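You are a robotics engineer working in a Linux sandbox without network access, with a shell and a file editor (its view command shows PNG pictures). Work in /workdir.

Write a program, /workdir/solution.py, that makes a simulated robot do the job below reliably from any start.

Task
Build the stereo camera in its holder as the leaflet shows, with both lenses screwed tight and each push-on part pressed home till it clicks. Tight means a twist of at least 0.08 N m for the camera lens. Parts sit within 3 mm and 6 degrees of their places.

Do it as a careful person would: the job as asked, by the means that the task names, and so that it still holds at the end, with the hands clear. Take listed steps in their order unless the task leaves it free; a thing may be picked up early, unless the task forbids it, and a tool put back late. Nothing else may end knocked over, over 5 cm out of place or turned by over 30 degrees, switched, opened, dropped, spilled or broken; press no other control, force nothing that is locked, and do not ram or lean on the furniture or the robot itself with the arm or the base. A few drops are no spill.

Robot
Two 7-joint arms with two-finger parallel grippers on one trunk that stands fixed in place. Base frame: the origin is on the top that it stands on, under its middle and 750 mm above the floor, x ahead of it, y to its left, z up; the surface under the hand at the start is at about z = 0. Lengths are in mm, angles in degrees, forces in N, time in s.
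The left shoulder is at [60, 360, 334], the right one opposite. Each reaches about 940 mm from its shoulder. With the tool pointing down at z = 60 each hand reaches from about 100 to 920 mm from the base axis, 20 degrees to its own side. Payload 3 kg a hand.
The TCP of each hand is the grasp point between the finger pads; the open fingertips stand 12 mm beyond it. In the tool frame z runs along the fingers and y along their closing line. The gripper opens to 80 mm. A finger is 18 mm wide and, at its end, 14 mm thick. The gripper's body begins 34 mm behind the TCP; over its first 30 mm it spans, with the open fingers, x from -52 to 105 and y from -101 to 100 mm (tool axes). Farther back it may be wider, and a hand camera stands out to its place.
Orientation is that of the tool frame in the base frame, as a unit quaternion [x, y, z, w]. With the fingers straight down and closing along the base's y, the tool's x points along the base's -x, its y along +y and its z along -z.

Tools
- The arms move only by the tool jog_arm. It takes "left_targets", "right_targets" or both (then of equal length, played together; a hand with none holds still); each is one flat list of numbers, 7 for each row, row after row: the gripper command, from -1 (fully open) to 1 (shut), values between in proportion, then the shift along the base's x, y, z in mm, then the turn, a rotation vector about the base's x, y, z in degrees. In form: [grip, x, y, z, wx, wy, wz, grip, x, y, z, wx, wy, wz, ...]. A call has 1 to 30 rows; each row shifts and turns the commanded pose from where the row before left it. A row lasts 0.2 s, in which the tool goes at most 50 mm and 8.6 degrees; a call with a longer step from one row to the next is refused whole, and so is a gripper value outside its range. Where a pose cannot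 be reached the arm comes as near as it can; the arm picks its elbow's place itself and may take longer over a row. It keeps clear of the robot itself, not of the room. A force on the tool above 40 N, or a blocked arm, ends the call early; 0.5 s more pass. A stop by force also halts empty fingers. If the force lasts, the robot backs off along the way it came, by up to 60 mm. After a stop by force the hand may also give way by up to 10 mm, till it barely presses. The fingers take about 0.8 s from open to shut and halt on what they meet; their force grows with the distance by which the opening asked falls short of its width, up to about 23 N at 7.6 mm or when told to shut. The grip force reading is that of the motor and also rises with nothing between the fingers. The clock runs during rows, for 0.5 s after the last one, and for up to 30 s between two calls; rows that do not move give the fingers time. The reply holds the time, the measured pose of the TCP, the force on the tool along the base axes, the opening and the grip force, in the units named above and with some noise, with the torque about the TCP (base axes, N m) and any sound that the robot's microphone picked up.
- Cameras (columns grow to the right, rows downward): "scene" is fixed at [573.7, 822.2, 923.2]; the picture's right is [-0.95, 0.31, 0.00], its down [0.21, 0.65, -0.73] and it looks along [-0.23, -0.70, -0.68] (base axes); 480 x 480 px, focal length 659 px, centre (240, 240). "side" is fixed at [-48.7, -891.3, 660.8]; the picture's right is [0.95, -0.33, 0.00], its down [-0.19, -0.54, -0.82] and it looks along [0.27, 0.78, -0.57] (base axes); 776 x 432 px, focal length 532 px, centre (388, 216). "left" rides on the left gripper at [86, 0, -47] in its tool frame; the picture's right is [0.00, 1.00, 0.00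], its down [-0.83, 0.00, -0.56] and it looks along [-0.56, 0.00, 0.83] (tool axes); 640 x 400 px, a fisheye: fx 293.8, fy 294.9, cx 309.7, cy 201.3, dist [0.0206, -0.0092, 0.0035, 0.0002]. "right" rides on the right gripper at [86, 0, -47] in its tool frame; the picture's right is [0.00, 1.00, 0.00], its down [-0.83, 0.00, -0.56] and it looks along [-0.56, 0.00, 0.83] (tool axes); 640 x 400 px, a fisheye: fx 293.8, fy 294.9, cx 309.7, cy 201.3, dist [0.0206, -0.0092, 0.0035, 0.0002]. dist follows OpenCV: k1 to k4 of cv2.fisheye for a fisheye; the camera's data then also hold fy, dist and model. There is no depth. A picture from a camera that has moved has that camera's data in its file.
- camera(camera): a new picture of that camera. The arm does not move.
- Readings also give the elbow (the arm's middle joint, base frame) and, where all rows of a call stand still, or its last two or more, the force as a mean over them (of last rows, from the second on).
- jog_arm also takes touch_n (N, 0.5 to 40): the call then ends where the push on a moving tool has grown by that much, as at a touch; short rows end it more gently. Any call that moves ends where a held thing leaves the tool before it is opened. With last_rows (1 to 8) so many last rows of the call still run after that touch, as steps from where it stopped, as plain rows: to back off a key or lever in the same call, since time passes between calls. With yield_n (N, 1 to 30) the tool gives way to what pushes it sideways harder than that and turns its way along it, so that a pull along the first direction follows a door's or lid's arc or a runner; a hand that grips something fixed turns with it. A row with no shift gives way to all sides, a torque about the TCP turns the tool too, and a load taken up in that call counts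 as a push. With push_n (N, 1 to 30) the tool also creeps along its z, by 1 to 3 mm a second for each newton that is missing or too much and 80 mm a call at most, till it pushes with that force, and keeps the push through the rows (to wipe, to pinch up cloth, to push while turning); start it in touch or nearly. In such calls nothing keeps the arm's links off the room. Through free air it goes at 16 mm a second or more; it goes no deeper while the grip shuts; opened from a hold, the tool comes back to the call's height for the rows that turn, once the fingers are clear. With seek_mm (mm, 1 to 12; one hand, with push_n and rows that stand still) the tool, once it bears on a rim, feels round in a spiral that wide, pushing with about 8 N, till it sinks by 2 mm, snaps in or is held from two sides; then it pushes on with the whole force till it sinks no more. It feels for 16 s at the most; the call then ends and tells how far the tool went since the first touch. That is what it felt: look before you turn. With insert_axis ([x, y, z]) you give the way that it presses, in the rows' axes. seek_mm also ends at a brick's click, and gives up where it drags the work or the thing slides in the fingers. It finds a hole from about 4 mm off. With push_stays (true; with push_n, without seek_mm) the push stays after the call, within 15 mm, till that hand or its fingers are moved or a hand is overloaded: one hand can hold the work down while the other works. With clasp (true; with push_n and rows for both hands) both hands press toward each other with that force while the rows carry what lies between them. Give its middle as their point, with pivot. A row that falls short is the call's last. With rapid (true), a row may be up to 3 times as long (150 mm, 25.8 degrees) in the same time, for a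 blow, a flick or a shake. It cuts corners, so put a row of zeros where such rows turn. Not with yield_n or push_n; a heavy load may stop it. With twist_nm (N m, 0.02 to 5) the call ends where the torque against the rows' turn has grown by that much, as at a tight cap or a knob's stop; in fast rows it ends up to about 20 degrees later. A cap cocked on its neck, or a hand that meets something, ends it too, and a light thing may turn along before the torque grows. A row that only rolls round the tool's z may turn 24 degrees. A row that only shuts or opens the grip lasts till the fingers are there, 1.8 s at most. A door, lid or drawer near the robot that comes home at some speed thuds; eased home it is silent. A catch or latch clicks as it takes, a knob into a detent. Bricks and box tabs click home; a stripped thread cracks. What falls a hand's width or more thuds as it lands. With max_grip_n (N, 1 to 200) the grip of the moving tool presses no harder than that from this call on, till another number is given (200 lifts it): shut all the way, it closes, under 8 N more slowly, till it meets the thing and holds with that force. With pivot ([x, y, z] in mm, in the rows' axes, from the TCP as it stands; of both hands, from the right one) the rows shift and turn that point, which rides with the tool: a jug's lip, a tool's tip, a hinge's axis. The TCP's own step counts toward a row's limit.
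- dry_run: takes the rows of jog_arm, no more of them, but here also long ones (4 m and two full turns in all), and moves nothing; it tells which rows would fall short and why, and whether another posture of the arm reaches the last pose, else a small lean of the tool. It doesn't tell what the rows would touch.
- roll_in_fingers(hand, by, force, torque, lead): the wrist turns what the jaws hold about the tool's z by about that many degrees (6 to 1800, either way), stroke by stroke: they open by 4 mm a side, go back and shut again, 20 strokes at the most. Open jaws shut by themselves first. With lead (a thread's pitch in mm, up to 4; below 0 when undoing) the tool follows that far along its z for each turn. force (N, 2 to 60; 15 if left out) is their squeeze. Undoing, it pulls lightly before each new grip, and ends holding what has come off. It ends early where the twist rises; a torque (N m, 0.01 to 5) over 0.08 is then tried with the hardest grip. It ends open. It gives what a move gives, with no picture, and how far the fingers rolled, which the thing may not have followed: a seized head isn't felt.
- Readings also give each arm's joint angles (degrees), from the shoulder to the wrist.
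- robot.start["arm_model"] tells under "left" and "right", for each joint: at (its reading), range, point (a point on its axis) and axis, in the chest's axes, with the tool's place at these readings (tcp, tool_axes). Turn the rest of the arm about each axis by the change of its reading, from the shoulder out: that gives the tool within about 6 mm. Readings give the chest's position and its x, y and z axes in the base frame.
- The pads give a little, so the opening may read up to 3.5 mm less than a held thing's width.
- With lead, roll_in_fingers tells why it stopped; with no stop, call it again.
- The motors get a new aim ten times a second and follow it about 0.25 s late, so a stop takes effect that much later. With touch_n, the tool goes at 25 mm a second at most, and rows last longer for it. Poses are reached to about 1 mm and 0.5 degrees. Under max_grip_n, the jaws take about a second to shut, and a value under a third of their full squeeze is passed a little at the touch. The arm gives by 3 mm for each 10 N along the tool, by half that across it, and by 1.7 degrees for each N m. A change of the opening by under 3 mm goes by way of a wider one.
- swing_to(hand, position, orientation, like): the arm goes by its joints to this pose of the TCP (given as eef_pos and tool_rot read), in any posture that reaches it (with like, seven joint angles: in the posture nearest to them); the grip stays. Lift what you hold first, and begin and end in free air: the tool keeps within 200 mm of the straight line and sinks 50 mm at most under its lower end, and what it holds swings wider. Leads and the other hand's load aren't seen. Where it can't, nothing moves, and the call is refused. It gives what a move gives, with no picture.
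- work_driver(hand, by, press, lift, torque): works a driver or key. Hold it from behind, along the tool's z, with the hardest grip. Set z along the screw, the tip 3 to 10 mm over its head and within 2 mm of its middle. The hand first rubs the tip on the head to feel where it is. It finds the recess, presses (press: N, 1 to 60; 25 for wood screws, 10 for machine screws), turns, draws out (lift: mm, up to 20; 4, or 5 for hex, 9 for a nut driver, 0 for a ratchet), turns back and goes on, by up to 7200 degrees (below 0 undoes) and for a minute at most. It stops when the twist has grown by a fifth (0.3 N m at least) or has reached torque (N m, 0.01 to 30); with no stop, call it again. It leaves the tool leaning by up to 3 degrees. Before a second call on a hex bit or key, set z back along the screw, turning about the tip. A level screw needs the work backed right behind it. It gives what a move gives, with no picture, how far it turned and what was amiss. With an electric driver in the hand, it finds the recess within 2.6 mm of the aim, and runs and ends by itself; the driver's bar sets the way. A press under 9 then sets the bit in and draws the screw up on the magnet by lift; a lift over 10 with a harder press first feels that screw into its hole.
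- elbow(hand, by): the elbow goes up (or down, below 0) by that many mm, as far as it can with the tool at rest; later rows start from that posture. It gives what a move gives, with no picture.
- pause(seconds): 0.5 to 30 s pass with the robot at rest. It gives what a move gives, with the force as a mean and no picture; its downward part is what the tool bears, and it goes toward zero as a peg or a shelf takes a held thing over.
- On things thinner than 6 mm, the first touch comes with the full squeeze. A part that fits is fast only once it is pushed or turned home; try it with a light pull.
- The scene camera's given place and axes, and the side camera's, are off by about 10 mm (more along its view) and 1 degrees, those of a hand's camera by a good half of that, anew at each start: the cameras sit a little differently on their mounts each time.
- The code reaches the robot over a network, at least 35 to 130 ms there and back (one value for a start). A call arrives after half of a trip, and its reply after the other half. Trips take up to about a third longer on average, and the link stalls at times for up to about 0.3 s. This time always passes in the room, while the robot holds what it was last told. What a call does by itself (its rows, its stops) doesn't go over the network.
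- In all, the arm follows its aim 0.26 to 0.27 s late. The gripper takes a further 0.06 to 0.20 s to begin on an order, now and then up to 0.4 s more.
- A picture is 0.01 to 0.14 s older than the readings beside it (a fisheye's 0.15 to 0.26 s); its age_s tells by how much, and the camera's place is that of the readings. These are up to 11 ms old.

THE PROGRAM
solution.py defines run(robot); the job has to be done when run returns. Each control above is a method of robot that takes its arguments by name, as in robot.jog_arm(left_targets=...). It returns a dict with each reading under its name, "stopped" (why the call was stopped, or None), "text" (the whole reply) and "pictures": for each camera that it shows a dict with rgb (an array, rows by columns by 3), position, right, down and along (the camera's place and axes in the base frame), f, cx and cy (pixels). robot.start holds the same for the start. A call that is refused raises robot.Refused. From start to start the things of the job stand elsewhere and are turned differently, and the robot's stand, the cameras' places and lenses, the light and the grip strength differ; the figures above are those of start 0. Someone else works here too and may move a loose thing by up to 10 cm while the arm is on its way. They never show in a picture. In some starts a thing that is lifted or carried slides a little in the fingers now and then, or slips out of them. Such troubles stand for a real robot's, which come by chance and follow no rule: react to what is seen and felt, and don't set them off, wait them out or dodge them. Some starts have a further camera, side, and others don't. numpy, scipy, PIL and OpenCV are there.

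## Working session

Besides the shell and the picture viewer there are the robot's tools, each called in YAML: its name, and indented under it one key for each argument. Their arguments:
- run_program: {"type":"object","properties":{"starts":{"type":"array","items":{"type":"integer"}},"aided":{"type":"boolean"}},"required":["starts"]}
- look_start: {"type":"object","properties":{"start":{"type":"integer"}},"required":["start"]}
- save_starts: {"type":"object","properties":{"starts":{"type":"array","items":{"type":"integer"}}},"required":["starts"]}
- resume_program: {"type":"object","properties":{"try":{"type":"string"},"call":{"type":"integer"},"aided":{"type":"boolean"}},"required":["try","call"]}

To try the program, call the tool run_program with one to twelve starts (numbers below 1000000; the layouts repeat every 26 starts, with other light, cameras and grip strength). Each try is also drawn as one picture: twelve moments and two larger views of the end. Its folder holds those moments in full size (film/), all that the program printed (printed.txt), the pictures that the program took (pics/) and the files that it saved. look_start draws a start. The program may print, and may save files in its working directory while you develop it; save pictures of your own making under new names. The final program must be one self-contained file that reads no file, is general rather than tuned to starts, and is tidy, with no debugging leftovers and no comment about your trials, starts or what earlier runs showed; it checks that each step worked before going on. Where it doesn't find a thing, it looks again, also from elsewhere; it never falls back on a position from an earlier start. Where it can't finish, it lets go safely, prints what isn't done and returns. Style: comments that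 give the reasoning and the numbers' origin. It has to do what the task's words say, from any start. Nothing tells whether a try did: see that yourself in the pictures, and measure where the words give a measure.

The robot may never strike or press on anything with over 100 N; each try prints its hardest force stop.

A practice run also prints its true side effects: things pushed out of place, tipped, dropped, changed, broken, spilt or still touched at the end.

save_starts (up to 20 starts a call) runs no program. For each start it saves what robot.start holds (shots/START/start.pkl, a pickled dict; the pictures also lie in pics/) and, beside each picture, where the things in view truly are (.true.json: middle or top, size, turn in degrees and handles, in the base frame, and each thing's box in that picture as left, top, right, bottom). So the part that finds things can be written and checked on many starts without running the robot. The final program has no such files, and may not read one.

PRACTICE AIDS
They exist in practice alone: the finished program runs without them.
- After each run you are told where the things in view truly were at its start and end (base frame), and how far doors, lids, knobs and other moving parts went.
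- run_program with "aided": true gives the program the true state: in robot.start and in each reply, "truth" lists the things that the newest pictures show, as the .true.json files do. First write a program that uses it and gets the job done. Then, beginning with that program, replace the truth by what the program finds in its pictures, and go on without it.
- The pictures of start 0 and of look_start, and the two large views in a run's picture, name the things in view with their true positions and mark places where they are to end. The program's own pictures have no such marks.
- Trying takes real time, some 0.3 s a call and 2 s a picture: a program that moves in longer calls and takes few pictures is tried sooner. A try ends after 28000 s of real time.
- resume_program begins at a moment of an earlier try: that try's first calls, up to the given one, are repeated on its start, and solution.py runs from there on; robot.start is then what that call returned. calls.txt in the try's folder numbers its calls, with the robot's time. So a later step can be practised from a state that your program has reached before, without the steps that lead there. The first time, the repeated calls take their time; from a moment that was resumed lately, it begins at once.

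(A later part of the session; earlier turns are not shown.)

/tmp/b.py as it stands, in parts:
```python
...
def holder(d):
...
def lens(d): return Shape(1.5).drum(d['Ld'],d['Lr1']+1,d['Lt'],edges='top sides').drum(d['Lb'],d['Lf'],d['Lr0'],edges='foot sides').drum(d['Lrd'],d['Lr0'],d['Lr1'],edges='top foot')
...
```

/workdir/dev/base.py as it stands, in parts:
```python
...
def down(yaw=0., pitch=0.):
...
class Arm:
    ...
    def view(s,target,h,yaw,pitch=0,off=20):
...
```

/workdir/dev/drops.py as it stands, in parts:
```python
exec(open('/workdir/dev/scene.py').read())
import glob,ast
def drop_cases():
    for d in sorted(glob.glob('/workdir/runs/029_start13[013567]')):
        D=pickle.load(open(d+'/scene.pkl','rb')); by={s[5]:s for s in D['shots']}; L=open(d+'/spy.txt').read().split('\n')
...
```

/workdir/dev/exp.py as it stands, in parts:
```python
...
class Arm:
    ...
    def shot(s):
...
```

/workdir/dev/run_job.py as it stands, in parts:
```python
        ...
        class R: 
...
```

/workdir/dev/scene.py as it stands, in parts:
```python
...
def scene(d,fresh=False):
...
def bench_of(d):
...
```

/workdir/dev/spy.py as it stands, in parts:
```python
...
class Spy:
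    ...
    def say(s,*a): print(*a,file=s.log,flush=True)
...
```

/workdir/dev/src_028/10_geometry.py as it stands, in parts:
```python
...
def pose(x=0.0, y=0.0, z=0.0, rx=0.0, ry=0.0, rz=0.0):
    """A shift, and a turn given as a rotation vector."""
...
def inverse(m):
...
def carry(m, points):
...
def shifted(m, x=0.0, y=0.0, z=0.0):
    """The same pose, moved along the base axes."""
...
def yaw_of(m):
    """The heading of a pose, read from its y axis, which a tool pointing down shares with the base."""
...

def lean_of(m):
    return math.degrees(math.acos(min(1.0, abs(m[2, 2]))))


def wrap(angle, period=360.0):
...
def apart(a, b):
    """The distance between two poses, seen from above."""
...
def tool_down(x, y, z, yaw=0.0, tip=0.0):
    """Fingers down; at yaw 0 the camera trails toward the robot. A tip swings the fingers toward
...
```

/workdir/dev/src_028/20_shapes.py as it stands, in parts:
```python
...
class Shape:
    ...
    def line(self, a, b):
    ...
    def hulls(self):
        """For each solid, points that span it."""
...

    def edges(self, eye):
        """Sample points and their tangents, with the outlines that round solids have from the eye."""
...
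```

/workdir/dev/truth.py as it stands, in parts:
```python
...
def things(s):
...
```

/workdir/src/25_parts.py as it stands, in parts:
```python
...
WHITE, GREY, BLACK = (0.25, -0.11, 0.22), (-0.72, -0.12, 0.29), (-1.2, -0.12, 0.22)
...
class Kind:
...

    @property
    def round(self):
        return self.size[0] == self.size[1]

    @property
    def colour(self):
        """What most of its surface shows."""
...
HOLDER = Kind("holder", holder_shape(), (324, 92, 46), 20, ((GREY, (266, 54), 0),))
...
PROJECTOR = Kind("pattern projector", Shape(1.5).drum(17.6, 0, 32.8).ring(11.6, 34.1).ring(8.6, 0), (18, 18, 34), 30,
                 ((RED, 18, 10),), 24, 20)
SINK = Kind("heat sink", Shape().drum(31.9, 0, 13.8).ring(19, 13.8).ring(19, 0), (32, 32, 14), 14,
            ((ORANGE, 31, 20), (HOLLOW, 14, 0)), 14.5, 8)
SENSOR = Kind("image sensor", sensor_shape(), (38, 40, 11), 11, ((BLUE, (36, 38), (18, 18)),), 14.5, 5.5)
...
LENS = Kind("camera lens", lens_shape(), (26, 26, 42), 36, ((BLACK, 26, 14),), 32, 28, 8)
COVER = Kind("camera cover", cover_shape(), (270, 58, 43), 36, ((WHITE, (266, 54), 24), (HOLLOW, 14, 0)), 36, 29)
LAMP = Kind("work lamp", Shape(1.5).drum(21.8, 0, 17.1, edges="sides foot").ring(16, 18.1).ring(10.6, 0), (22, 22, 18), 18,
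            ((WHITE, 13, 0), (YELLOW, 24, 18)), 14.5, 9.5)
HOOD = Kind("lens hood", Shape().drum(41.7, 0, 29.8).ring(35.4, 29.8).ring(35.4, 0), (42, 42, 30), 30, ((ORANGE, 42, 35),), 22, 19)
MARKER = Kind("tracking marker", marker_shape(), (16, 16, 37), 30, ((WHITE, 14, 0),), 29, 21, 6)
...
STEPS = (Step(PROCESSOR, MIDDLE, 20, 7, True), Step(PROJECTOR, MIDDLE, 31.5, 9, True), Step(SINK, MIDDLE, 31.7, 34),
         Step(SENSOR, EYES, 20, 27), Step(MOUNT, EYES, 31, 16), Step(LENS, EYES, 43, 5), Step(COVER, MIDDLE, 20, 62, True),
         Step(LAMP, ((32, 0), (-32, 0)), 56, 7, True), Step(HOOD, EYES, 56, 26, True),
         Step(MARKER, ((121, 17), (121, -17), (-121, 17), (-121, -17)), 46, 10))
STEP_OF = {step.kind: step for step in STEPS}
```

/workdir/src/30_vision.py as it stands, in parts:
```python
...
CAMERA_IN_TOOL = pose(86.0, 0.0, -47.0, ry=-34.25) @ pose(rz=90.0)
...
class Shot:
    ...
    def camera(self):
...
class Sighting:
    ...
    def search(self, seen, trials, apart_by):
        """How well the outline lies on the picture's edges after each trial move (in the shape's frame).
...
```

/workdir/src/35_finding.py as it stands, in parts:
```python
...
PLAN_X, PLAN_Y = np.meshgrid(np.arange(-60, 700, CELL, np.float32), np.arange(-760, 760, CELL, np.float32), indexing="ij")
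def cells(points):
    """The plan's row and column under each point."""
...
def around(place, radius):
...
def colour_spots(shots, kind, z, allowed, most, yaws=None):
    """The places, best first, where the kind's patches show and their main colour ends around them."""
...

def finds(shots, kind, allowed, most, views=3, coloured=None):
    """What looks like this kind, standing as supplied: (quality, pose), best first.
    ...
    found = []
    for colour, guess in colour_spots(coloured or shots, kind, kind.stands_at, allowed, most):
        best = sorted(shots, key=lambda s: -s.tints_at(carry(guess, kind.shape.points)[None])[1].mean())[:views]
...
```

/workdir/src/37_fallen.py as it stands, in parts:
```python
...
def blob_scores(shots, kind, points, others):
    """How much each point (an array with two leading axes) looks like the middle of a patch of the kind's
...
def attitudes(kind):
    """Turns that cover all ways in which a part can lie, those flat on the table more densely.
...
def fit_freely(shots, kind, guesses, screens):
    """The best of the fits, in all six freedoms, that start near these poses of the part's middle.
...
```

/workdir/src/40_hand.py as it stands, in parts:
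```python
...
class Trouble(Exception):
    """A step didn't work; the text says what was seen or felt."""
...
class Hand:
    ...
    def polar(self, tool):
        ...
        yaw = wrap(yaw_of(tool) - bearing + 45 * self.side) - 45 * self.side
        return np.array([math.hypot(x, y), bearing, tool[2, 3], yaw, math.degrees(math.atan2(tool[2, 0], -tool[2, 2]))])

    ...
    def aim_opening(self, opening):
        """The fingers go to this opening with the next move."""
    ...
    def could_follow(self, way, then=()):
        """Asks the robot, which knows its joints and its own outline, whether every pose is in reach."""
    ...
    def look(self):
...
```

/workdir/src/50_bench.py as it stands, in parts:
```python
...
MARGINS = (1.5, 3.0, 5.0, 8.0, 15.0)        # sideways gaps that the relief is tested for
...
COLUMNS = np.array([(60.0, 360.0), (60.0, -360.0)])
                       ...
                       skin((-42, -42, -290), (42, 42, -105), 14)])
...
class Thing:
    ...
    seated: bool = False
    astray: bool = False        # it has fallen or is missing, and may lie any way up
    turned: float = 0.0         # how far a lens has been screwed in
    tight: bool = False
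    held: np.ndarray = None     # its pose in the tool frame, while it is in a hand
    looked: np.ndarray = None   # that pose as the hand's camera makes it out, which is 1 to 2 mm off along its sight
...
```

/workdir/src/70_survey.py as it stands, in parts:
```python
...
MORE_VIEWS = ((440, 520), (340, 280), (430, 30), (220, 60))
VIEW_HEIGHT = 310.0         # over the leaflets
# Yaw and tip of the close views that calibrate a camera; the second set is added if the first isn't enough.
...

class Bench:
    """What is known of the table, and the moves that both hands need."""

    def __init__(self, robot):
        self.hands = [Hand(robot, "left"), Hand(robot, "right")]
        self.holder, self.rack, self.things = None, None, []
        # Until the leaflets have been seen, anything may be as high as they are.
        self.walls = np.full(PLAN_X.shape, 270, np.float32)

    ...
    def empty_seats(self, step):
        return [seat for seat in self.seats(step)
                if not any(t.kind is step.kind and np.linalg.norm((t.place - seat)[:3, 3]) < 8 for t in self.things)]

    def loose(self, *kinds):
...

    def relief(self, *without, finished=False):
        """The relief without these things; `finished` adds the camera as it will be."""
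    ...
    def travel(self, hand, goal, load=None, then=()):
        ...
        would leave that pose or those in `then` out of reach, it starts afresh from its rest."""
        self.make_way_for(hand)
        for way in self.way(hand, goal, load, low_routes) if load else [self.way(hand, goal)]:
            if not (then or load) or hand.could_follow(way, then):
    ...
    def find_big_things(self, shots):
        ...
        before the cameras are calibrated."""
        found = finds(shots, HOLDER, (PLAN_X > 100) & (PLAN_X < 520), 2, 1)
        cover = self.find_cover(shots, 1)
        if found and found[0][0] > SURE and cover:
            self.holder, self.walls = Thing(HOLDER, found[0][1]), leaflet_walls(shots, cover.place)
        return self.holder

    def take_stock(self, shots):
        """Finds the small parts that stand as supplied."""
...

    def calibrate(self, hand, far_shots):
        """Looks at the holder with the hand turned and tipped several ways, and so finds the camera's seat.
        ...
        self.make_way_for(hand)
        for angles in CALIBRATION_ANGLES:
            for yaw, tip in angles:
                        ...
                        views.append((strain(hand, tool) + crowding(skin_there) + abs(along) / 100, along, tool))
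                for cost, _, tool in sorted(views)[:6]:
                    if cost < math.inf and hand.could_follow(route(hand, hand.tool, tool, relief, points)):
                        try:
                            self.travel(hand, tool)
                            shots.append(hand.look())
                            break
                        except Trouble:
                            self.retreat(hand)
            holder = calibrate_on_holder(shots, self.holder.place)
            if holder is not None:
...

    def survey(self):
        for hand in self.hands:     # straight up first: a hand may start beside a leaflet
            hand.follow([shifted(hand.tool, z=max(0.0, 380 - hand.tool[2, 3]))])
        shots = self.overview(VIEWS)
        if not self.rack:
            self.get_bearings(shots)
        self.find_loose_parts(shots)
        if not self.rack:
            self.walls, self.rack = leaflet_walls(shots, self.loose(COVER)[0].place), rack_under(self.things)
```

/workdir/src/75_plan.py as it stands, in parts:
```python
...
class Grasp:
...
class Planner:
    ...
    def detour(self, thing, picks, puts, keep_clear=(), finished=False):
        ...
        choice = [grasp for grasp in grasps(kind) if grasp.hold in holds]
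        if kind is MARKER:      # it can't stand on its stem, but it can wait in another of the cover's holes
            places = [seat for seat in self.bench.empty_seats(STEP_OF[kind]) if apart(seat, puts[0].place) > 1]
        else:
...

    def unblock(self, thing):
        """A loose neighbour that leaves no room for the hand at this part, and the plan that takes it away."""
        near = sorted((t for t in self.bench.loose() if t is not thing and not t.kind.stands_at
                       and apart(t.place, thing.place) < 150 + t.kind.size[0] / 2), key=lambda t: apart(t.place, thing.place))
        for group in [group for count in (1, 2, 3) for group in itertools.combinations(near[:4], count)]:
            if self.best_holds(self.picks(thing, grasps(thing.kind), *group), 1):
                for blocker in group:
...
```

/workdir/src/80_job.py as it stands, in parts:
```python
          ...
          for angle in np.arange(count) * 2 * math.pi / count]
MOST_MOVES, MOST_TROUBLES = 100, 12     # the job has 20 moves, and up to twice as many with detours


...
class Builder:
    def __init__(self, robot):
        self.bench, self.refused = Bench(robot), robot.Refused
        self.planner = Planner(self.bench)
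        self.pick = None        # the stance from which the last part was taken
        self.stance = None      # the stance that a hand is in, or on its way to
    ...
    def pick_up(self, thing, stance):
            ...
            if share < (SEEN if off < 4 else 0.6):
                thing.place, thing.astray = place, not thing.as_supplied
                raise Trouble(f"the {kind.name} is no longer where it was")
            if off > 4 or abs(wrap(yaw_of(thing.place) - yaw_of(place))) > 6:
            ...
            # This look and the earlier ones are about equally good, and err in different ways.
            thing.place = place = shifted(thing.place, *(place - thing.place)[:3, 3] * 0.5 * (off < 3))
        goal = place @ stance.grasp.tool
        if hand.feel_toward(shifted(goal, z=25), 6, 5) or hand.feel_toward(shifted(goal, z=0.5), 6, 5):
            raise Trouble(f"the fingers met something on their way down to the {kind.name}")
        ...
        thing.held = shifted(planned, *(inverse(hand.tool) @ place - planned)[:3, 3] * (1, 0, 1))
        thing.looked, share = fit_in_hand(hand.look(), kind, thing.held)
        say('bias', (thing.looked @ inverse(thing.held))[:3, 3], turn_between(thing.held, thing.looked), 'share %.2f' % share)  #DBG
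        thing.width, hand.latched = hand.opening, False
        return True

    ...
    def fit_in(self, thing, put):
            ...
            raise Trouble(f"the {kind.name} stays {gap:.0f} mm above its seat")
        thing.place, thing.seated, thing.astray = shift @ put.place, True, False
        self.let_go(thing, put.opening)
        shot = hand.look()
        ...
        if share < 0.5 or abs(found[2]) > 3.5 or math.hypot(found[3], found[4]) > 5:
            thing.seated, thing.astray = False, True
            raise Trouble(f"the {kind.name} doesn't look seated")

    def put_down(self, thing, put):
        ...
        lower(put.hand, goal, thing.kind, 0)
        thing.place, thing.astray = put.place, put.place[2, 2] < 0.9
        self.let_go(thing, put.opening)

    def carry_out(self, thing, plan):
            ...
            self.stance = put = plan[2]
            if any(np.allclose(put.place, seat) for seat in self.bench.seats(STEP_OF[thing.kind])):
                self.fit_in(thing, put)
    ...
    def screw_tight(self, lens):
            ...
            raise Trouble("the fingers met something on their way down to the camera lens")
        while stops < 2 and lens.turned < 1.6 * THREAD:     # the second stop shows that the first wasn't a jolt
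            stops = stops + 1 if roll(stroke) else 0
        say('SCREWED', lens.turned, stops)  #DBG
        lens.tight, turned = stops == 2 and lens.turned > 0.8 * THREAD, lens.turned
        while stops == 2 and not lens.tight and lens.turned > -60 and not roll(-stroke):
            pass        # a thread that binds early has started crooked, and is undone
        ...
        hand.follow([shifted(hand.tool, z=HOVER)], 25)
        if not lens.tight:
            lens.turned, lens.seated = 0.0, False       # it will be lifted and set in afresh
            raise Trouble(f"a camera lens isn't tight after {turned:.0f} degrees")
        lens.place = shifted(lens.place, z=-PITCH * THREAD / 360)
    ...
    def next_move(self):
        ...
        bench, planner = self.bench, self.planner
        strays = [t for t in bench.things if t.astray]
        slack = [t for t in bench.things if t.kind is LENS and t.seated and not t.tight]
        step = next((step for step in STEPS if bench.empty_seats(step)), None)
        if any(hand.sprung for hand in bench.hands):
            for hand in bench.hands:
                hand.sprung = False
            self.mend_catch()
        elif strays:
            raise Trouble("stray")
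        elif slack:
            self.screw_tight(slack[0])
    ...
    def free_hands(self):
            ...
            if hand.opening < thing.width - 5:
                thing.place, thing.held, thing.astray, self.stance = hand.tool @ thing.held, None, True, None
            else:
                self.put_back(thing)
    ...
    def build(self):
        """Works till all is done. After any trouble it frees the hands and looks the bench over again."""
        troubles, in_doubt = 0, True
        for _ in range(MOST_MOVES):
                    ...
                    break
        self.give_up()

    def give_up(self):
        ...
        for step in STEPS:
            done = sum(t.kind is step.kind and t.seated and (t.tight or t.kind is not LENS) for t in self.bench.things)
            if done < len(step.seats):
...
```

View /workdir/v/m.png

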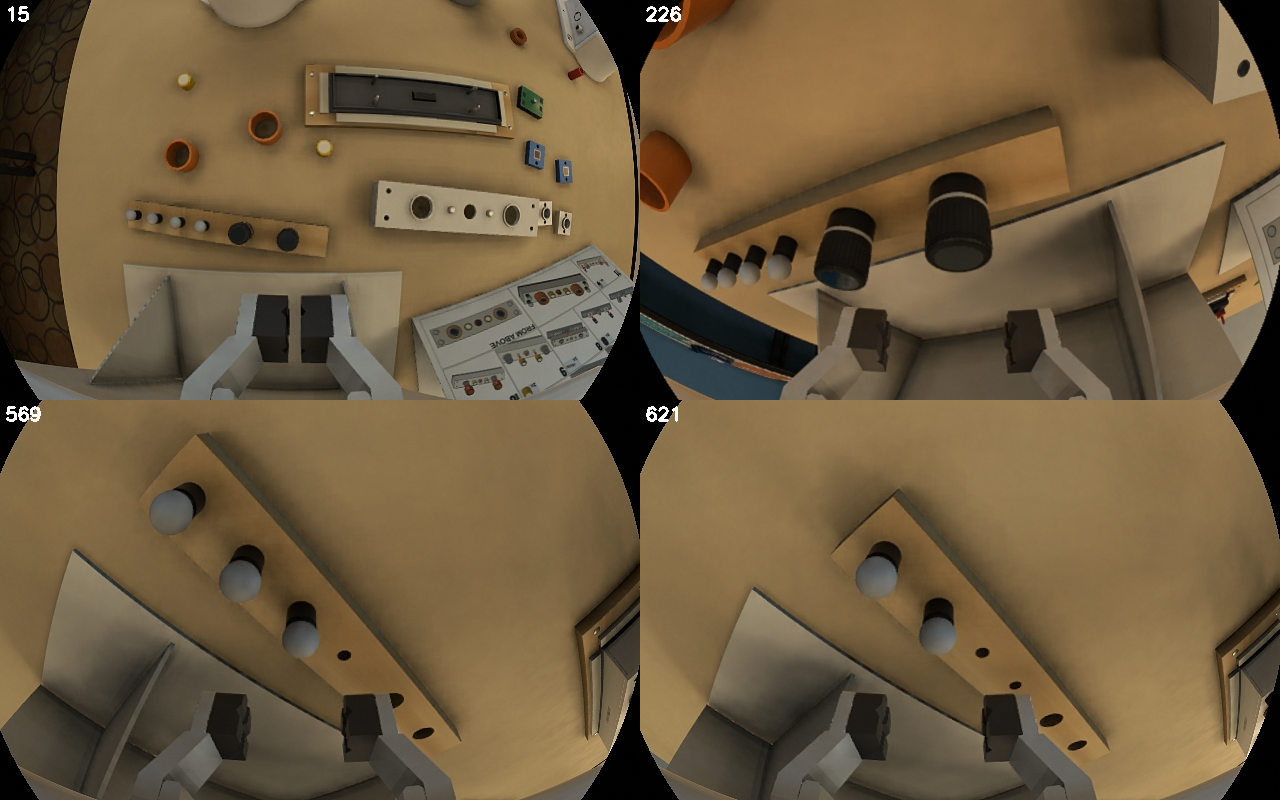

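```bash
cd /workdir && cp -r src dev/src_030b && python - <<'E'
import re
def sub(f,a,b,n=1):
    s=open(f).read(); assert s.count(a)>=1,(f,a); 
    assert n==0 or s.count(a)==n,(f,a,s.count(a))
    open(f,'w').write(s.replace(a,b))
# geometry
sub('src/10_geometry.py','''def lean_of(m):
    return math.degrees(math.acos(min(1.0, abs(m[2, 2]))))
''','''def tilt_of(m):
    """0 for a part that stands upright, 180 for one that is upside down."""
    return math.degrees(math.acos(np.clip(m[2, 2], -1, 1)))


def tip_of(tool):
    return math.degrees(math.atan2(tool[2, 0], -tool[2, 2]))
''')
sub('src/40_hand.py','yaw, math.degrees(math.atan2(tool[2, 0], -tool[2, 2]))])','yaw, tip_of(tool)])')
sub('src/25_parts.py','''    @property
    def middle(self):
        return pose(z=self.size[2] / 2)
''','''    @property
    def middle(self):
        """The middle of what has that colour."""
        return pose(z=self.shape.balls[0][0] if self.shape.balls else self.size[2] / 2)
''')
sub('src/20_shapes.py','''    def edges(self, eye):''','''    def lowest(self, place):
        """The height of its lowest point at that pose."""
        corners = list(self.hulls())[:len(self.boxes) + len(self.drums)]
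        return min([carry(place, c)[:, 2].min() for c in corners] + [carry(place, (0, 0, z))[2] - r for z, r in self.balls])

    def edges(self, eye):''')
sub('src/50_bench.py','''    astray: bool = False        # it has fallen or is missing, and may lie any way up
    turned: float = 0.0         # how far a lens has been screwed in
    tight: bool = False
''','''    astray: bool = False        # it has fallen, and may lie any way up
    turned: float = 0.0         # how far a lens has been screwed in
    fast: bool = False          # it has clicked home or been screwed tight
''')
s=open('src/70_survey.py').read()
s=s.replace('''        self.holder, self.rack, self.things = None, None, []
''','''        self.holder, self.rack, self.things = None, None, []
        self.lost = []          # things whose place is only the last one known
''')
s=s.replace('''    def relief(self, *without''','''    def lose(self, thing):
        self.things.remove(thing)
        self.lost.append(thing)
        thing.seated, thing.astray, thing.held = False, True, None

    def relief(self, *without''')
a=s.index('    def take_stock'); b=s.index('    def calibrate(self')
s=s[:a]+'''    def take_stock(self, shots, earlier):
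        """Finds the small parts that stand as supplied, by preference those that stood there earlier."""
        # Glare can wash a colour out in the steepest view, so what is missing is then sought in each view alone.
        for coloured in [shots] + [[shot] for shot in shots]:
            for kind in SEARCH_ORDER:
                count = self.missing().count(kind)
                found = finds(shots, kind, self.vacant(), count + 3, coloured=coloured) if count else []
                for quality, place in sorted(found, key=lambda find: not any_at(earlier, kind, find[1])):
                    crowded = any(apart(place, t.place) < 0.45 * (kind.size[1] + t.kind.size[1]) for t in self.things)
                    if count and quality > SURE + 0.1 * (coloured is not shots) and not crowded:
                        self.things.append(Thing(kind, place))
                        count -= 1

    def missing(self):
        counted = [t.kind for t in self.things + self.lost]
        return [step.kind for step in STEPS for _ in range(len(step.seats) - counted.count(step.kind))]

    def find_loose_parts(self, shots):
        """Finds all loose things afresh. What isn't seen standing as supplied counts as lost."""
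        for thing in [t for t in self.things if t.astray]:
            self.lose(thing)
        earlier = self.things
        for more in ((), MORE_VIEWS):
            shots += self.overview(more)
            self.things = [t for t in earlier if not t.as_supplied]
            if COVER in self.missing():
                found = finds(shots, COVER, BIG_THINGS, 2)
                self.things += [Thing(COVER, place) for quality, place in found[:1] if quality > SURE]
            self.take_stock(shots, earlier)
            if not self.missing():
                break
        for kind in self.missing():
            gone = [t.place for t in earlier if t.kind is kind and not any_at(self.things + self.lost, kind, t.place)]
            self.lost.append(Thing(kind, (gone + [self.holder.place])[0], astray=True))

    def look_from(self, hand, tool):
        """A shot from that pose of the tool, in a list that is empty if the arm doesn't get there."""
        self.make_way_for(hand)
        hand.aim_opening(4)
        if hand.could_follow(self.way(hand, tool)):
            try:
                self.travel(hand, tool)
                return [hand.look()]
            except Trouble:
                self.retreat(hand)
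        return []

'''+s[b:]
s=s.replace('''        found = finds(shots, HOLDER, (PLAN_X > 100) & (PLAN_X < 520), 2, 1)
        cover = self.find_cover(shots, 1)
        if found and found[0][0] > SURE and cover:
            self.holder, self.walls = Thing(HOLDER, found[0][1]), leaflet_walls(shots, cover.place)
        return self.holder
''','''        holders, covers = (finds(shots, kind, BIG_THINGS, 2, 1) for kind in (HOLDER, COVER))
        if holders and covers and min(holders[0][0], covers[0][0]) > SURE:
            self.holder, self.things = Thing(HOLDER, holders[0][1]), [Thing(COVER, covers[0][1])]
            self.walls = leaflet_walls(shots, covers[0][1])
        return self.holder
''')
s=s.replace('''        self.make_way_for(hand)
        for angles in CALIBRATION_ANGLES:''','''        for angles in CALIBRATION_ANGLES:''')
s=s.replace('''                for cost, _, tool in sorted(views)[:6]:
                    if cost < math.inf and hand.could_follow(route(hand, hand.tool, tool, relief, points)):
                        try:
                            self.travel(hand, tool)
                            shots.append(hand.look())
                            break
                        except Trouble:
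                            self.retreat(hand)
''','''                tries = (self.look_from(hand, tool) for cost, _, tool in sorted(views)[:6] if cost < math.inf)
                shots += next(filter(None, tries), [])
''')
s=s.replace('''    def survey(self):
''','''    def survey(self):
        """Brings what is known up to date; returns the shots from high up."""
''')
s=s.replace('''        if not self.rack:
            self.walls, self.rack = leaflet_walls(shots, self.loose(COVER)[0].place), rack_under(self.things)
''','''        if not self.rack:
            if any(t.kind is COVER or t.kind.stands_at for t in self.lost):
                self.lost = []
                raise Trouble("the cover, the lenses and the markers aren't all to be seen")
            self.walls, self.rack = leaflet_walls(shots, self.loose(COVER)[0].place), rack_under(self.things)
        return shots
''')
s=s.replace('''VIEW_HEIGHT = 310.0 ''','''BIG_THINGS = (PLAN_X > 100) & (PLAN_X < 520)        # between the robot and the leaflets
VIEW_HEIGHT = 310.0 ''')
s=s.replace('''

class Bench:''','''

def any_at(things, kind, place):
    return any(t.kind is kind and np.linalg.norm((t.place - place)[:3, 3]) < 8 for t in things)


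class Bench:''')
s=s.replace('''        return [seat for seat in self.seats(step)
                if not any(t.kind is step.kind and np.linalg.norm((t.place - seat)[:3, 3]) < 8 for t in self.things)]
''','''        return [seat for seat in self.seats(step) if not any_at([t for t in self.things if not t.astray], step.kind, seat)]
''')
open('src/70_survey.py','w').write(s)
sub('src/35_finding.py','def finds(shots, kind, allowed, most, views=3, coloured=None):','def finds(shots, kind, allowed, most, views=3, coloured=None, raised=0.0):')
sub('src/35_finding.py','colour_spots(coloured or shots, kind, kind.stands_at, allowed, most)','colour_spots(coloured or shots, kind, kind.stands_at + raised, allowed, most)')
E
grep -n "lean_of\|\.tight" src/*.py
cat > src/72_search.py <<'E'
# ---------------------------------------------------------------------------------------------
# Looking for what is lost
# ---------------------------------------------------------------------------------------------

class Search:
    """Finds a lost thing by its colour from high up, and then how it lies by its edges from close by."""

    def __init__(self, bench):
        self.bench = bench

    def peaks(self, shots, kind, points, weights, most):
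        """Those of the points at which the kind's colour gathers, best first."""
        others = [(t.kind.shape, t.place) for t in self.bench.things + [self.bench.holder]
                  if t.kind.colour == kind.colour or kind.colour in (WHITE, BLACK)]
        scores, found = weights * blob_scores(shots, kind, points, others), []
        while len(found) < most and scores.max() > 0.05:
            found.append(points[np.unravel_index(scores.argmax(), scores.shape)])
            say('peak', found[-1], '%.2f' % scores.max())  #DBG
            scores[np.linalg.norm((points - found[-1])[..., :2], axis=-1) < kind.size[0] / 2 + 15] = 0
        return found

    def likely_spots(self, thing, shots):
        """A part may have rolled anywhere, but most likely lies near the place where it was lost."""
        surface = self.bench.relief().grown[0]
        points = np.dstack([PLAN_X, PLAN_Y, np.where(surface < 90, surface, 0) + min(thing.kind.size) / 2])[::2, ::2]
        near = np.exp(-(np.linalg.norm(points[..., :2] - thing.place[:2, 3], axis=-1) / 250) ** 2)
        free = (surface < 200)[::2, ::2] & (np.hypot(points[..., 0] - COLUMNS[0, 0], abs(points[..., 1]) - COLUMNS[0, 1]) > 70)
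        return self.peaks(shots, thing.kind, points, free * (0.5 + 0.5 * near), 5) + [points[np.unravel_index(near.argmax(), near.shape)]]

    def close_looks(self, spot, distance):
        """Three shots of a spot, from directions as far apart as the arms can manage."""
        relief, points, views, shots = self.bench.relief(), hand_points(4), [], []
        for hand, yaw, tip, back in itertools.product(self.bench.hands, range(0, 360, 20), (-15, 0, 20, 40), (0, 60)):
            tool = tool_down(*spot, yaw, tip) @ pose(z=-distance - back)
            skin_there, sight = carry(tool, points), (tool @ CAMERA_IN_TOOL)[:3, 3] - spot
            cost = strain(hand, tool) + crowding(skin_there) + back / 30
            if cost < math.inf and relief.room(skin_there - (0, 0, 10)) >= MARGINS[3]:
                hidden = relief.room(spot + np.linspace(0.15, 1, 30)[:, None] * sight) == 0
                views.append((cost + 4 * hidden, hand, tool, sight / np.linalg.norm(sight)))

        def worth(view):
            sights = [shot.camera[:3, 3] - spot for shot in shots]
            return view[0] + sum(6 * math.exp(-4 * np.sum((view[3] - s / np.linalg.norm(s)) ** 2)) for s in sights)

        for _ in range(min(12, len(views))):
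            if len(shots) < 3:
                views.sort(key=worth)
                shots += self.bench.look_from(*views.pop(0)[1:3])
        return shots

    def guesses(self, shots, kind, spot):
        """Lists of poses that the middle of a part near that spot may have."""
        if kind is COVER:       # too long to lie any way but nearly flat
            for raised in (0, 15, 30):
                for _, place in finds(shots, kind, around(pose(*spot), 150), 1, raised=raised):
                    yield [place @ kind.middle @ pose(rx=roll, ry=pitch) for roll in range(-30, 31, 10) for pitch in range(-12, 13, 3)]
            return
        points = np.mgrid[-45:46:3, -45:46:3, 4:100:3].reshape(3, 31, -1).transpose(1, 2, 0) + (*spot[:2], 0)
        above = (points[..., 2] > self.bench.relief().grown[0][cells(points)] - 4) | (self.bench.walls[cells(points)] > 0)
        for middle in self.peaks(shots, kind, points, above, 2) + [spot]:
            yield [shifted(attitude, *middle) for attitude in attitudes(kind)]

    def examine(self, thing, spot):
        """Looks closely at a spot; tells whether the lost thing is there, and if so enters it."""
        bench, kind = self.bench, thing.kind
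        shots = self.close_looks(spot, 70 + kind.size[0] / 2.5)
        screens = bench.screens(Thing(kind, pose(*spot))) + [bench.rack] * bool(bench.rack)
        for guesses in self.guesses(shots, kind, spot) if len(shots) > 1 else ():
            place, share, lead = fit_freely(shots, kind, guesses, screens)
            say('EXAMINE', kind.name, len(shots), (place @ pose(z=kind.size[2] / 2))[:3, 3], 'tilt %.0f low %.1f share %.2f lead %d' % (tilt_of(place), kind.shape.lowest(place), share, lead))  #DBG
            if share > 0.68 and lead > 60 and kind.shape.lowest(place) > -5:
                self.enter(thing, place)
                return True
        return False

    def enter(self, thing, place):
        """Takes a found thing on the books: as seated, as standing ready, or as astray."""
        bench, kind, step = self.bench, thing.kind, STEP_OF[thing.kind]
        if kind in (SINK, HOOD) and tilt_of(place) > 90:        # these are the same either way up
            place = place @ pose(z=kind.size[2], rx=180)
        low = kind.shape.lowest(place)
        thing.place, thing.astray = shifted(place, z=-low * (low < 3)), True
        # What lies at its seat is seated, unless it still has to click.
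        seats = bench.empty_seats(step) if thing.fast or not step.clicks else []
        for seat in seats if tilt_of(place) < 5 else ():
            square = kind.round or abs(wrap(yaw_of(place) - yaw_of(seat), 180)) < 5
            if square and apart(place, seat) < 2.5 and -6 < (place - seat)[2, 3] < 2:
                thing.place, thing.seated, thing.astray = seat, True, False
        for z in {0, kind.stands_at} if thing.astray and tilt_of(place) < 5 else ():
            if abs(low - z) < 3:
                thing.place, thing.astray = pose(*place[:2, 3], z, rz=yaw_of(place)), False
        thing.fast &= thing.seated
        bench.lost.remove(thing)
        bench.things.append(thing)
        say('FOUND', kind.name, 'seated' if thing.seated else 'astray' if thing.astray else 'ready')  #DBG

    def find_lost(self, shots):
        for thing in list(self.bench.lost):
            if not any(self.examine(thing, spot) for spot in self.likely_spots(thing, shots)):
                raise Trouble(f"the {thing.kind.name} isn't to be found")
E
cat > src/77_rescue.py <<'E'
# ---------------------------------------------------------------------------------------------
# Standing a fallen part up again
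# ---------------------------------------------------------------------------------------------

# A hand near the table tips from about -35 to 55 degrees: just enough for a quarter turn of what it holds.
FALLEN_TIPS = (0, 15, -15, -25, -30, -35, 30, 40, 46, 52)
PAD = np.array([(-7.0, -5.0), (7.0, 10.0)])         # corners (x, z) in the tool frame, 2 mm inside the pad's edges


def levelled(kind, place):
    """For each pair of flanks that level fingers can close on: the part's pose once the pads have squared
    it, the spin that brings its y axis across these flanks, and their slant before that."""
    spins = range(0, 360, 90)
    if kind.round:
        level = math.degrees(math.atan2(place[2, 1], place[2, 0]))
        spins = level + np.arange(0, 360, 30 if abs(place[2, 2]) > 0.9 else 180)
    middle = (place @ kind.middle)[:3, 3]
    for spin in spins:
        across = (place @ pose(rz=spin))[:3, 1]
        slant, axis = math.degrees(math.asin(np.clip(across[2], -1, 1))), np.cross(across, (0, 0, 1))
        if abs(slant) < 28:
            yield pose(*middle, *(-slant * axis / np.linalg.norm(axis))) @ pose(*-middle) @ place, spin, abs(slant)


def fallen_grasps(kind, place, spin, slant):
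    """Grasps of a levelled part that clear the table and lay at least 5 mm of its flanks on the pads."""
    frame, half = place @ pose(rz=spin), np.divide(kind.size, 2)
    length, width = kind.size[:2] if kind.round or spin % 180 == 0 else kind.size[1::-1]
    heights = max(kind.shape.hulls(), key=lambda corners: corners[:, 0].max())[:, 2]        # of its widest solid
    inset, reach = 4 if kind is MARKER else 1, 0 if kind.round else min(length / 2 - 2, 40)
    flank = np.mgrid[-reach:reach + 0.1:2, 0:1, heights.min() + inset:heights.max() - inset:1].reshape(3, -1).T
    middle, found = (place @ kind.middle)[:3, 3], []
    for tip, along, up in itertools.product(FALLEN_TIPS, range(-24, 25, 3), range(0, 25, 2)) if width < 64 else ():
        tool = pose(*middle, rz=yaw_of(frame)) @ tool_down(along, 0, up, 0, tip)
        on_pad = carry(inverse(tool) @ frame, flank)[:, ::2]
        on_pad = on_pad[((on_pad > PAD[0]) & (on_pad < PAD[1])).all(1)]
        contact = np.linalg.norm(np.ptp(on_pad, axis=0)) if len(on_pad) else 0
        if contact >= 5 and carry(tool, FINGER_SKIN)[:, 2].min() > 2:
            tool = inverse(place) @ tool
            if not (abs(carry(shifted(tool, z=-half[2]), HAND_SKIN)) < half + 2).all(1).any():
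                found.append(Grasp((tip / 30) ** 2 + (slant / 10) ** 2 + 20 / contact, tool, width, (tip, along, up, spin), False))
    return found


class Rescue:
    """Plans for things that are astray. One that is upside down, or in a corner, takes more than one leg."""

    def __init__(self, planner, thing):
        self.planner, self.bench, self.kind = planner, planner.bench, thing.kind
        self.relief = self.bench.relief(thing)
        self.spots = spare_places(self.kind, self.relief, (), 12 if self.kind is COVER else 6)

    def picks(self, place, relief):
        return [pick for level, spin, slant in levelled(self.kind, place) for pick in
                stances(self.bench.hands, relief, fallen_grasps(self.kind, level, spin, slant), level, PICK_GAPS)]

    def legs(self, picks, pitches, spots):
        """Legs to these spots, where the part is to rest at one of these pitches about the closing line."""
        options, shape = {}, self.kind.shape
        for pick, (pitch, more) in itertools.product(picks, pitches):
            tip, _, _, spin = pick.grasp.hold
            rest = pose(ry=pitch) @ pose(rz=-spin)
            rest = shifted(rest, *-(rest @ self.kind.middle)[:2, 3], -shape.lowest(rest))
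            tool = spots[0] @ rest @ pick.grasp.tool
            if -46 < tip_of(tool) < 62 and carry(tool, hand_points(0))[:, 2].min() > 3:
                cost = more + (tip_of(tool) / 30) ** 2
                options.setdefault((pick.hand, tip, spin, pitch), []).append((pick.cost + cost, pick, rest))
        found = []
        best = [option for like in options.values() for option in sorted(like, key=lambda option: option[0])[:2]]
        for cost, pick, rest in sorted(best, key=lambda option: option[0])[:24]:
            for place in [spot @ pose(rz=heading) @ rest for spot in spots for heading in range(0, 360, 30)]:
                if self.relief.room(carry(shifted(place, z=3), shape.points)) >= MARGINS[3] or spots is not self.spots:
                    found += [(cost + put.cost - pick.grasp.cost, pick, put) for put in
                              stances([pick.hand], self.relief, [pick.grasp], place, RELEASE_GAPS[:1 + (spots is not self.spots)])]
        return sorted(found, key=lambda leg: leg[0])

    def plan(self, place, count):
        """The first of `count` legs that leave the part upright: on the table, or a marker in its hole."""
        kind, picks = self.kind, self.picks(place, self.relief)
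        if count == 1:
            # A squat part may be let go at a slant, with its rim on the table: it settles by itself.
            pitches = [(0, 0)] + [(20, 2), (-20, 2)] * (kind.size[2] < 0.9 * kind.size[1] and kind is not COVER)
            spots = self.bench.empty_seats(STEP_OF[kind]) if kind is MARKER else self.spots
            return self.planner.first_reachable(self.legs(picks, pitches, spots))
        tried = []
        for leg in self.legs(picks, [(90, 0), (-90, 0), (180, 2)], self.spots):
            put = leg[2].place
            if len(tried) < 6 and all(apart(put, other) + 100 * np.linalg.norm((put - other)[:3, 2]) > 70 for other in tried):
                if all(map(self.planner.reachable, leg[1:])):
                    tried.append(put)
                    if self.plan(put, count - 1) is not Planner.NO_PLAN:
                        return leg
        return Planner.NO_PLAN


def rescue(planner, thing):
    """The part that is to move next, so that this one gets stood up, and its plan."""
    options = Rescue(planner, thing)
    for count in (1, 2, 3):
        plan = options.plan(thing.place, count)
        if plan is not Planner.NO_PLAN:
            return thing, plan
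    thing, plan = planner.unblock(thing, lambda *without: options.picks(thing.place, planner.bench.relief(thing, *without)))
    if plan is Planner.NO_PLAN:
        raise Trouble(f"no hand can pick up the fallen {thing.kind.name}")
    return thing, plan
E
python - <<'E'
def sub(f,a,b,n=1):
    s=open(f).read(); assert s.count(a)>=1,(f,a); 
    assert n==0 or s.count(a)==n,(f,a,s.count(a))
    open(f,'w').write(s.replace(a,b))
f='/workdir/src/75_plan.py'
sub(f,'''    def unblock(self, thing):
        """A loose neighbour that leaves no room for the hand at this part, and the plan that takes it away."""
        near = sorted((t for t in self.bench.loose() if t is not thing and not t.kind.stands_at
''','''    def unblock(self, thing, picks=None):
        """A loose neighbour that leaves no room for the hand at this part, and the plan that takes it away.
        `picks` gives the stances at the part as they would be without some things."""
        picks = picks or functools.partial(self.picks, thing, grasps(thing.kind))
        near = sorted((t for t in self.bench.loose() if t is not thing and t.as_supplied and not t.kind.stands_at
''')
sub(f,'self.best_holds(self.picks(thing, grasps(thing.kind), *group), 1)','self.best_holds(picks(*group), 1)')
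f='/workdir/src/77_rescue.py'
sub(f,'''        return [pick for level, spin, slant in levelled(self.kind, place) for pick in
                stances(self.bench.hands, relief, fallen_grasps(self.kind, level, spin, slant), level, PICK_GAPS)]
''','''        found = [stances(self.bench.hands, relief, fallen_grasps(self.kind, level, spin, slant), level, PICK_GAPS)
                 for level, spin, slant in levelled(self.kind, place)]
        return sorted(itertools.chain(*found), key=lambda stance: stance.cost)
''')
f='/workdir/src/80_job.py'
sub(f,'''MOST_MOVES, MOST_TROUBLES = 100, 12     # the job has 20 moves, and up to twice as many with detours
''','''MOST_MOVES = 150            # the job has 20 moves, and up to twice as many with detours
MOST_TROUBLES, MOST_REPEATS = 8, 3      # since the last part was fitted: of any kind, and of the same
''')
sub(f,'''    if kind is MARKER:
        probe(''','''    if kind is MARKER and entry:
        probe(''')
sub(f,'''        self.planner = Planner(self.bench)
''','''        self.planner, self.search = Planner(self.bench), Search(self.bench)
        self.troubles = []      # since the last part was fitted
''')
sub(f,'''                thing.place, thing.astray = place, not thing.as_supplied
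''','''                thing.place = place
                thing.astray = not thing.as_supplied
''')
sub(f,'''        thing.looked, share = fit_in_hand(hand.look(), kind, thing.held)
''','''        thing.looked, share = fit_in_hand(hand.look(), kind, thing.held, 3.0 if thing.astray else 2.0)
''')
sub(f,'''        thing.width, hand.latched = hand.opening, False
''','''        if thing.astray and share > 0.6:        # it may have shifted as the pads squared it
            thing.held = thing.looked
        thing.width, hand.latched = hand.opening, False
''')
sub(f,'''        thing.place, thing.seated, thing.astray = shift @ put.place, True, False
''','''        thing.place, thing.seated, thing.astray, thing.fast = shift @ put.place, True, False, hand.latched and step.clicks
''')
sub(f,'''            thing.seated, thing.astray = False, True
            raise Trouble(f"the {kind.name} doesn't look seated")
''','''            self.bench.lose(thing)
            raise Trouble(f"the {kind.name} doesn't look seated")
        self.troubles = []
''')
sub(f,'''        thing.place, thing.astray = put.place, put.place[2, 2] < 0.9
        self.let_go(thing, put.opening)
''','''        thing.place = put.place
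        self.let_go(thing, put.opening)
        if thing.astray:
            self.bench.lose(thing)
            if not self.search.examine(thing, (put.place @ thing.kind.middle)[:3, 3]):
                raise Trouble(f"the {thing.kind.name} didn't stay where it was put")
''')
sub(f,'any(np.allclose(put.place, seat) for','any(np.allclose(put.place[:, 3], seat[:, 3]) for')
sub(f,'''        while stops < 2 and lens.turned < 1.6 * THREAD:     # the second stop shows that the first wasn't a jolt
''','''        most = lens.turned + 1.6 * THREAD
        while stops < 2 and lens.turned < most:     # the second stop shows that the first wasn't a jolt
''')
sub(f,'''        lens.tight, turned = stops == 2 and lens.turned > 0.8 * THREAD, lens.turned
        while stops == 2 and not lens.tight and''','''        lens.fast, turned = stops == 2 and lens.turned > 0.8 * THREAD, lens.turned
        while stops == 2 and not lens.fast and''')
sub(f,'''        if not lens.tight:
            lens.turned, lens.seated = 0.0, False       # it will be lifted and set in afresh
''','''        if not lens.fast:
            lens.turned = max(0.0, lens.turned)
            self.bench.lose(lens)       # a close look will tell whether it sits in its mount at all
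''')
sub(f,'''        strays = [t for t in bench.things if t.astray]
        slack = [t for t in bench.things if t.kind is LENS and t.seated and not t.tight]
        step = next((step for step in STEPS if bench.empty_seats(step)), None)
''','''        step = next((step for step in STEPS if bench.empty_seats(step)), None)
        slack = [t for t in bench.things if t.kind is LENS and t.seated and not t.fast]
        # A marker can't be stood up anywhere but in its hole, so it lies till its turn comes.
        strays = [t for t in bench.things if t.astray and (t.kind is not MARKER or step.kind is MARKER)]
''')
sub(f,'''            raise Trouble("stray")
''','''            self.carry_out(*rescue(planner, max(strays, key=lambda t: t.kind.shape.lowest(t.place))))
''')
sub(f,'''                thing.place, thing.held, thing.astray, self.stance = hand.tool @ thing.held, None, True, None
''','''                thing.place, self.stance = hand.tool @ thing.held, None
                self.bench.lose(thing)
''')
s=open(f).read()
a=s.index('        troubles, in_doubt = 0, True'); b=s.index('        self.give_up()')
s=s[:a]+'''        in_doubt = True
        for _ in range(MOST_MOVES):
            try:
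                if in_doubt and self.troubles:
                    self.free_hands()
                    if self.stance:
                        self.stance.hand.mishaps.append(self.stance.tool)
                self.stance = None
                if in_doubt:
                    self.search.find_lost(self.bench.survey())
                in_doubt = False
                if not self.next_move():
                    return
            except (Trouble, self.refused) as trouble:
                print(f"Trouble: {trouble}.")
                say('TROUBLE', trouble)  #DBG
                self.troubles.append(str(trouble))
                in_doubt = True
                if len(self.troubles) > MOST_TROUBLES or self.troubles.count(str(trouble)) > MOST_REPEATS:
                    break
'''+s[b:]
s=s.replace('(t.tight or t.kind is not LENS)','(t.fast or t.kind is not LENS)')
open(f,'w').write(s)
E
grep -n "tight" src/*.py | cut -c1-160
```

```text
src/80_job.py:221:        lens.tight, turned = stops == 2 and lens.turned > 0.8 * THREAD, lens.turned
src/80_job.py:222:        while stops == 2 and not lens.tight and lens.turned > -60 and not roll(-stroke):
src/80_job.py:226:        if not lens.tight:
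src/80_job.py:247:        slack = [t for t in bench.things if t.kind is LENS and t.seated and not t.tight]
src/80_job.py:320:            done = sum(t.kind is step.kind and t.seated and (t.tight or t.kind is not LENS) for t in self.bench.things)
src/50_bench.py:41:    fast: bool = False          # it has clicked home or been screwed tight
src/80_job.py:211:    def screw_tight(self, lens):
src/80_job.py:240:            raise Trouble(f"a camera lens isn't tight after {turned:.0f} degrees")
src/80_job.py:269:            self.screw_tight(slack[0])
```

```bash
cd /workdir && cat > dev/vrescue.py <<'E'
exec(open('/workdir/dev/scene.py').read())
import time
Planner.reachable=lambda self,s: True
rng=np.random.default_rng(int(sys.argv[2]))
for step in STEPS:
    k=step.kind
    for tilt in ((90,180) if k not in (COVER,MARKER,SINK,HOOD) else (4,) if k is COVER else (87,87,87) if k is MARKER else (90,)):
        b=bench_of('/workdir/runs/'+sys.argv[1]); pl=Planner(b)
        for st in STEPS[:STEPS.index(step)]:
            for t,seat in zip(b.loose(st.kind),b.seats(st)): t.place,t.seated=seat,True
        t=b.loose(k)[0]; rel=b.relief(t)
        for _ in range(100):
            P=pose(*t.place[:2,3]+rng.normal(0,30 if k is not COVER else 3,2),rz=rng.uniform(0,360) if k is not COVER else yaw_of(t.place))@pose(ry=tilt); P=shifted(P,z=-k.shape.lowest(P))
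            if rel.room(carry(shifted(P,z=3),np.vstack([k.shape.points,*k.shape.hulls()])))>0: break
        t.place,t.astray=P,True; t0=time.time(); out=[]
        try:
            for leg in range(4):
                mover,plan=rescue(pl,t)
                out.append('%s%s p%.0f>%.0f tip%.0f>%.0f h%s z%.0f>%.0f c%.1f'%('' if mover is t else mover.kind.name+' ',plan[1].hand.name[0],tilt_of(plan[1].place),tilt_of(plan[2].place),tip_of(plan[1].tool),tip_of(plan[2].tool),plan[1].grasp.hold[1:3],plan[1].tool[2,3],plan[2].tool[2,3],plan[0]))
                mover.place=plan[2].place
                if tilt_of(t.place)<25 and mover is t: break
        except Trouble as e: out.append(str(e))
        print(k.name[-9:].ljust(9),tilt,P[:2,3].round(),' | '.join(out),'%.0fs'%(time.time()-t0),flush=True)
E
python dev/vrescue.py 030_start156 1 > /tmp/a.txt & python dev/vrescue.py 030_start169 2 > /tmp/b.txt; wait; cat /tmp/a.txt /tmp/b.txt
```

```text
Still running in the background as job /tmp/bash_jobs.1000/bc8a6697ca34 (pid 8363).
```

```bash
cat /tmp/a.txt /tmp/b.txt
```

```text
or module 90 [236. 135.] r p90>20 tip40>-30 h(-6, 16) z43>18 c6.1 5s
or module 180 [187. 138.] r p180>90 tip52>-38 h(6, 8) z16>26 c5.9 | l p90>20 tip-30>40 h(3, 14) z34>18 c6.7 52s
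projector 90 [126. 275.] no hand can pick up the fallen pattern projector 4s
projector 180 [151. 259.] heat sink r p0>0 tip-30>-30 h(0, 17.392304845413264) z17>17 c8.5 | no hand can pick up the fallen pattern projector 414s
heat sink 90 [ 71. 108.] r p90>90 tip-0>-0 h(0, 0) z16>16 c15.2 | l p90>20 tip-35>35 h(-6, 4) z20>19 c7.5 6s
ge sensor 90 [336. 110.] r p90>20 tip40>-30 h(3, 12) z31>19 c7.2 6s
ge sensor 180 [295. 101.] l p180>180 tip15>15 h(12, 12) z17>17 c4.5 | r p180>90 tip52>-38 h(15, 12) z17>35 c8.7 | l p90>20 tip-35>35 h(-3, 12) z32>19 c7.0 108s
or module 90 [138.  69.] no hand can pick up the fallen processor module 50s
or module 180 [ 59. 139.] heat sink l p0>0 tip40>40 h(0, 22.977621804606592) z23>23 c14.7 | r p180>90 tip-35>55 h(-18, 14) z22>38 c8.8 | r p90>20 tip-15>55 h(0, 16) z36>22 c14.0 156s
```

```bash
cd /workdir && kill -- -$(cat /tmp/bash_jobs.1000/bc8a6697ca34/pid); cat > dev/t13.py <<'E'
exec(open('/workdir/dev/scene.py').read())
import time,cProfile
Planner.reachable=lambda self,s: True
b=bench_of('/workdir/runs/030_start156'); pl=Planner(b)
for k in (PROJECTOR,SENSOR,LAMP,LENS,MARKER):
  t=b.loose(k)[0]
  for hd in (0,60,120,200):
    P=pose(330,330,rz=hd)@pose(ry=90 if k is not SENSOR else 180); P=shifted(P,z=-k.shape.lowest(P)); old=t.place; t.place=P
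    t0=time.time(); R=Rescue(pl,t); t1=time.time(); G=[fallen_grasps(k,*l) for l in levelled(k,P)]; t2=time.time(); picks=R.picks(P,R.relief); t3=time.time()
    L=R.legs(picks,[(0,0)] if k is not SENSOR else [(90,0),(-90,0),(180,2)],R.spots); t4=time.time()
    print(k.name,hd,[len(g) for g in G],len(picks),sorted({p.grasp.hold[0] for p in picks}),len(L),['%.1f'%x for x in (t1-t0,t2-t1,t3-t2,t4-t3)],L and (L[0][0],tip_of(L[0][1].tool),tip_of(L[0][2].tool),L[0][1].grasp.hold))
    t.place=old
E
OMP_NUM_THREADS=1 timeout 500 python dev/t13.py
```

```text
pattern projector 0 [80, 84] 221 [-25, -15, 0, 15] 0 ['0.2', '1.0', '0.9', '0.1'] []
pattern projector 60 [82, 90] 182 [-25, -15, 0, 15, 52] 0 ['0.1', '1.0', '1.0', '0.1'] []
pattern projector 120 [76, 67] 76 [-25, -15, 0, 15, 52] 0 ['0.2', '1.0', '0.9', '0.0'] []
pattern projector 200 [79, 80] 184 [-25, -15, 0, 15, 52] 0 ['0.2', '1.0', '1.1', '0.0'] []
image sensor 0 [170, 182, 170, 182] 630 [-35, -30, -25, -15, 0, 15, 30, 40, 46, 52] 833 ['0.1', '2.5', '2.7', '1.6'] (np.float64(3.7502791582473622), -7.016709298534876e-15, -1.4033418597069755e-14, (0, -6, 10, 270))
image sensor 60 [170, 182, 170, 182] 682 [-35, -30, -25, -15, 0, 15, 30, 40, 46, 52] 848 ['0.1', '2.5', '4.0', '1.6'] (np.float64(3.664326031973767), -7.016709298534876e-15, -7.016709298534876e-15, (0, -3, 10, 0))
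image sensor 120 [172, 182, 172, 182] 606 [-35, -30, -25, -15, 0, 15, 30, 40, 46, 52] 839 ['0.1', '2.5', '2.7', '1.6'] (np.float64(3.86614508553351), -7.016709298534876e-15, -1.403341859706975e-14, (0, -6, 10, 90))
image sensor 200 [170, 182, 170, 182] 534 [-35, -30, -25, -15, 0, 15, 30, 40, 46, 52] 843 ['0.1', '2.6', '2.9', '1.6'] (np.float64(3.8845336055094033), -7.016709298534876e-15, -1.4033418597069752e-14, (0, -6, 10, 90))
work lamp 0 [120, 116] 229 [-35, -30, -25, -15, 0, 15, 30] 0 ['0.2', '0.9', '1.1', '0.1'] []
work lamp 60 [118, 121] 222 [-35, -30, -25, -15, 0, 15, 30, 40, 46, 52] 0 ['0.2', '0.9', '1.1', '0.1'] []
work lamp 120 [113, 115] 131 [-35, -30, -25, -15, 0, 15, 30, 40, 46, 52] 0 ['0.2', '1.0', '1.0', '0.0'] []
work lamp 200 [116, 112] 211 [-35, -30, -25, -15, 0, 15, 30, 40, 46, 52] 0 ['0.1', '0.9', '1.0', '0.1'] []
camera lens 0 [298, 302] 577 [-35, -30, -25, -15, 0, 15, 30] 8 ['0.1', '1.0', '1.4', '0.3'] (np.float64(13.063746147530036), -29.999999999999996, 60.00000000000001, (-30, -9, 6, np.float64(180.0)))
camera lens 60 [297, 307] 535 [-35, -30, -25, -15, 0, 15, 30, 40, 46, 52] 0 ['0.1', '1.1', '1.5', '0.2'] []
camera lens 120 [286, 288] 287 [-35, -30, -25, -15, 0, 15, 30, 40, 46, 52] 0 ['0.2', '1.1', '1.3', '0.1'] []
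camera lens 200 [298, 303] 535 [-35, -30, -25, -15, 0, 15, 30, 40, 46, 52] 0 ['0.1', '1.0', '1.3', '0.2'] []
tracking marker 0 [8, 6] 25 [-25, -15, 0, 15] 0 ['0.1', '0.7', '0.8', '0.0'] []
tracking marker 60 [6, 8] 23 [-25, -15, 0, 15] 0 ['0.2', '0.8', '0.7', '0.0'] []
tracking marker 120 [7, 7] 7 [-25, 0] 0 ['0.2', '0.8', '0.9', '0.0'] []
tracking marker 200 [7, 7] 17 [-25, -15, 0, 15] 0 ['0.2', '0.8', '0.9', '0.0'] []
```

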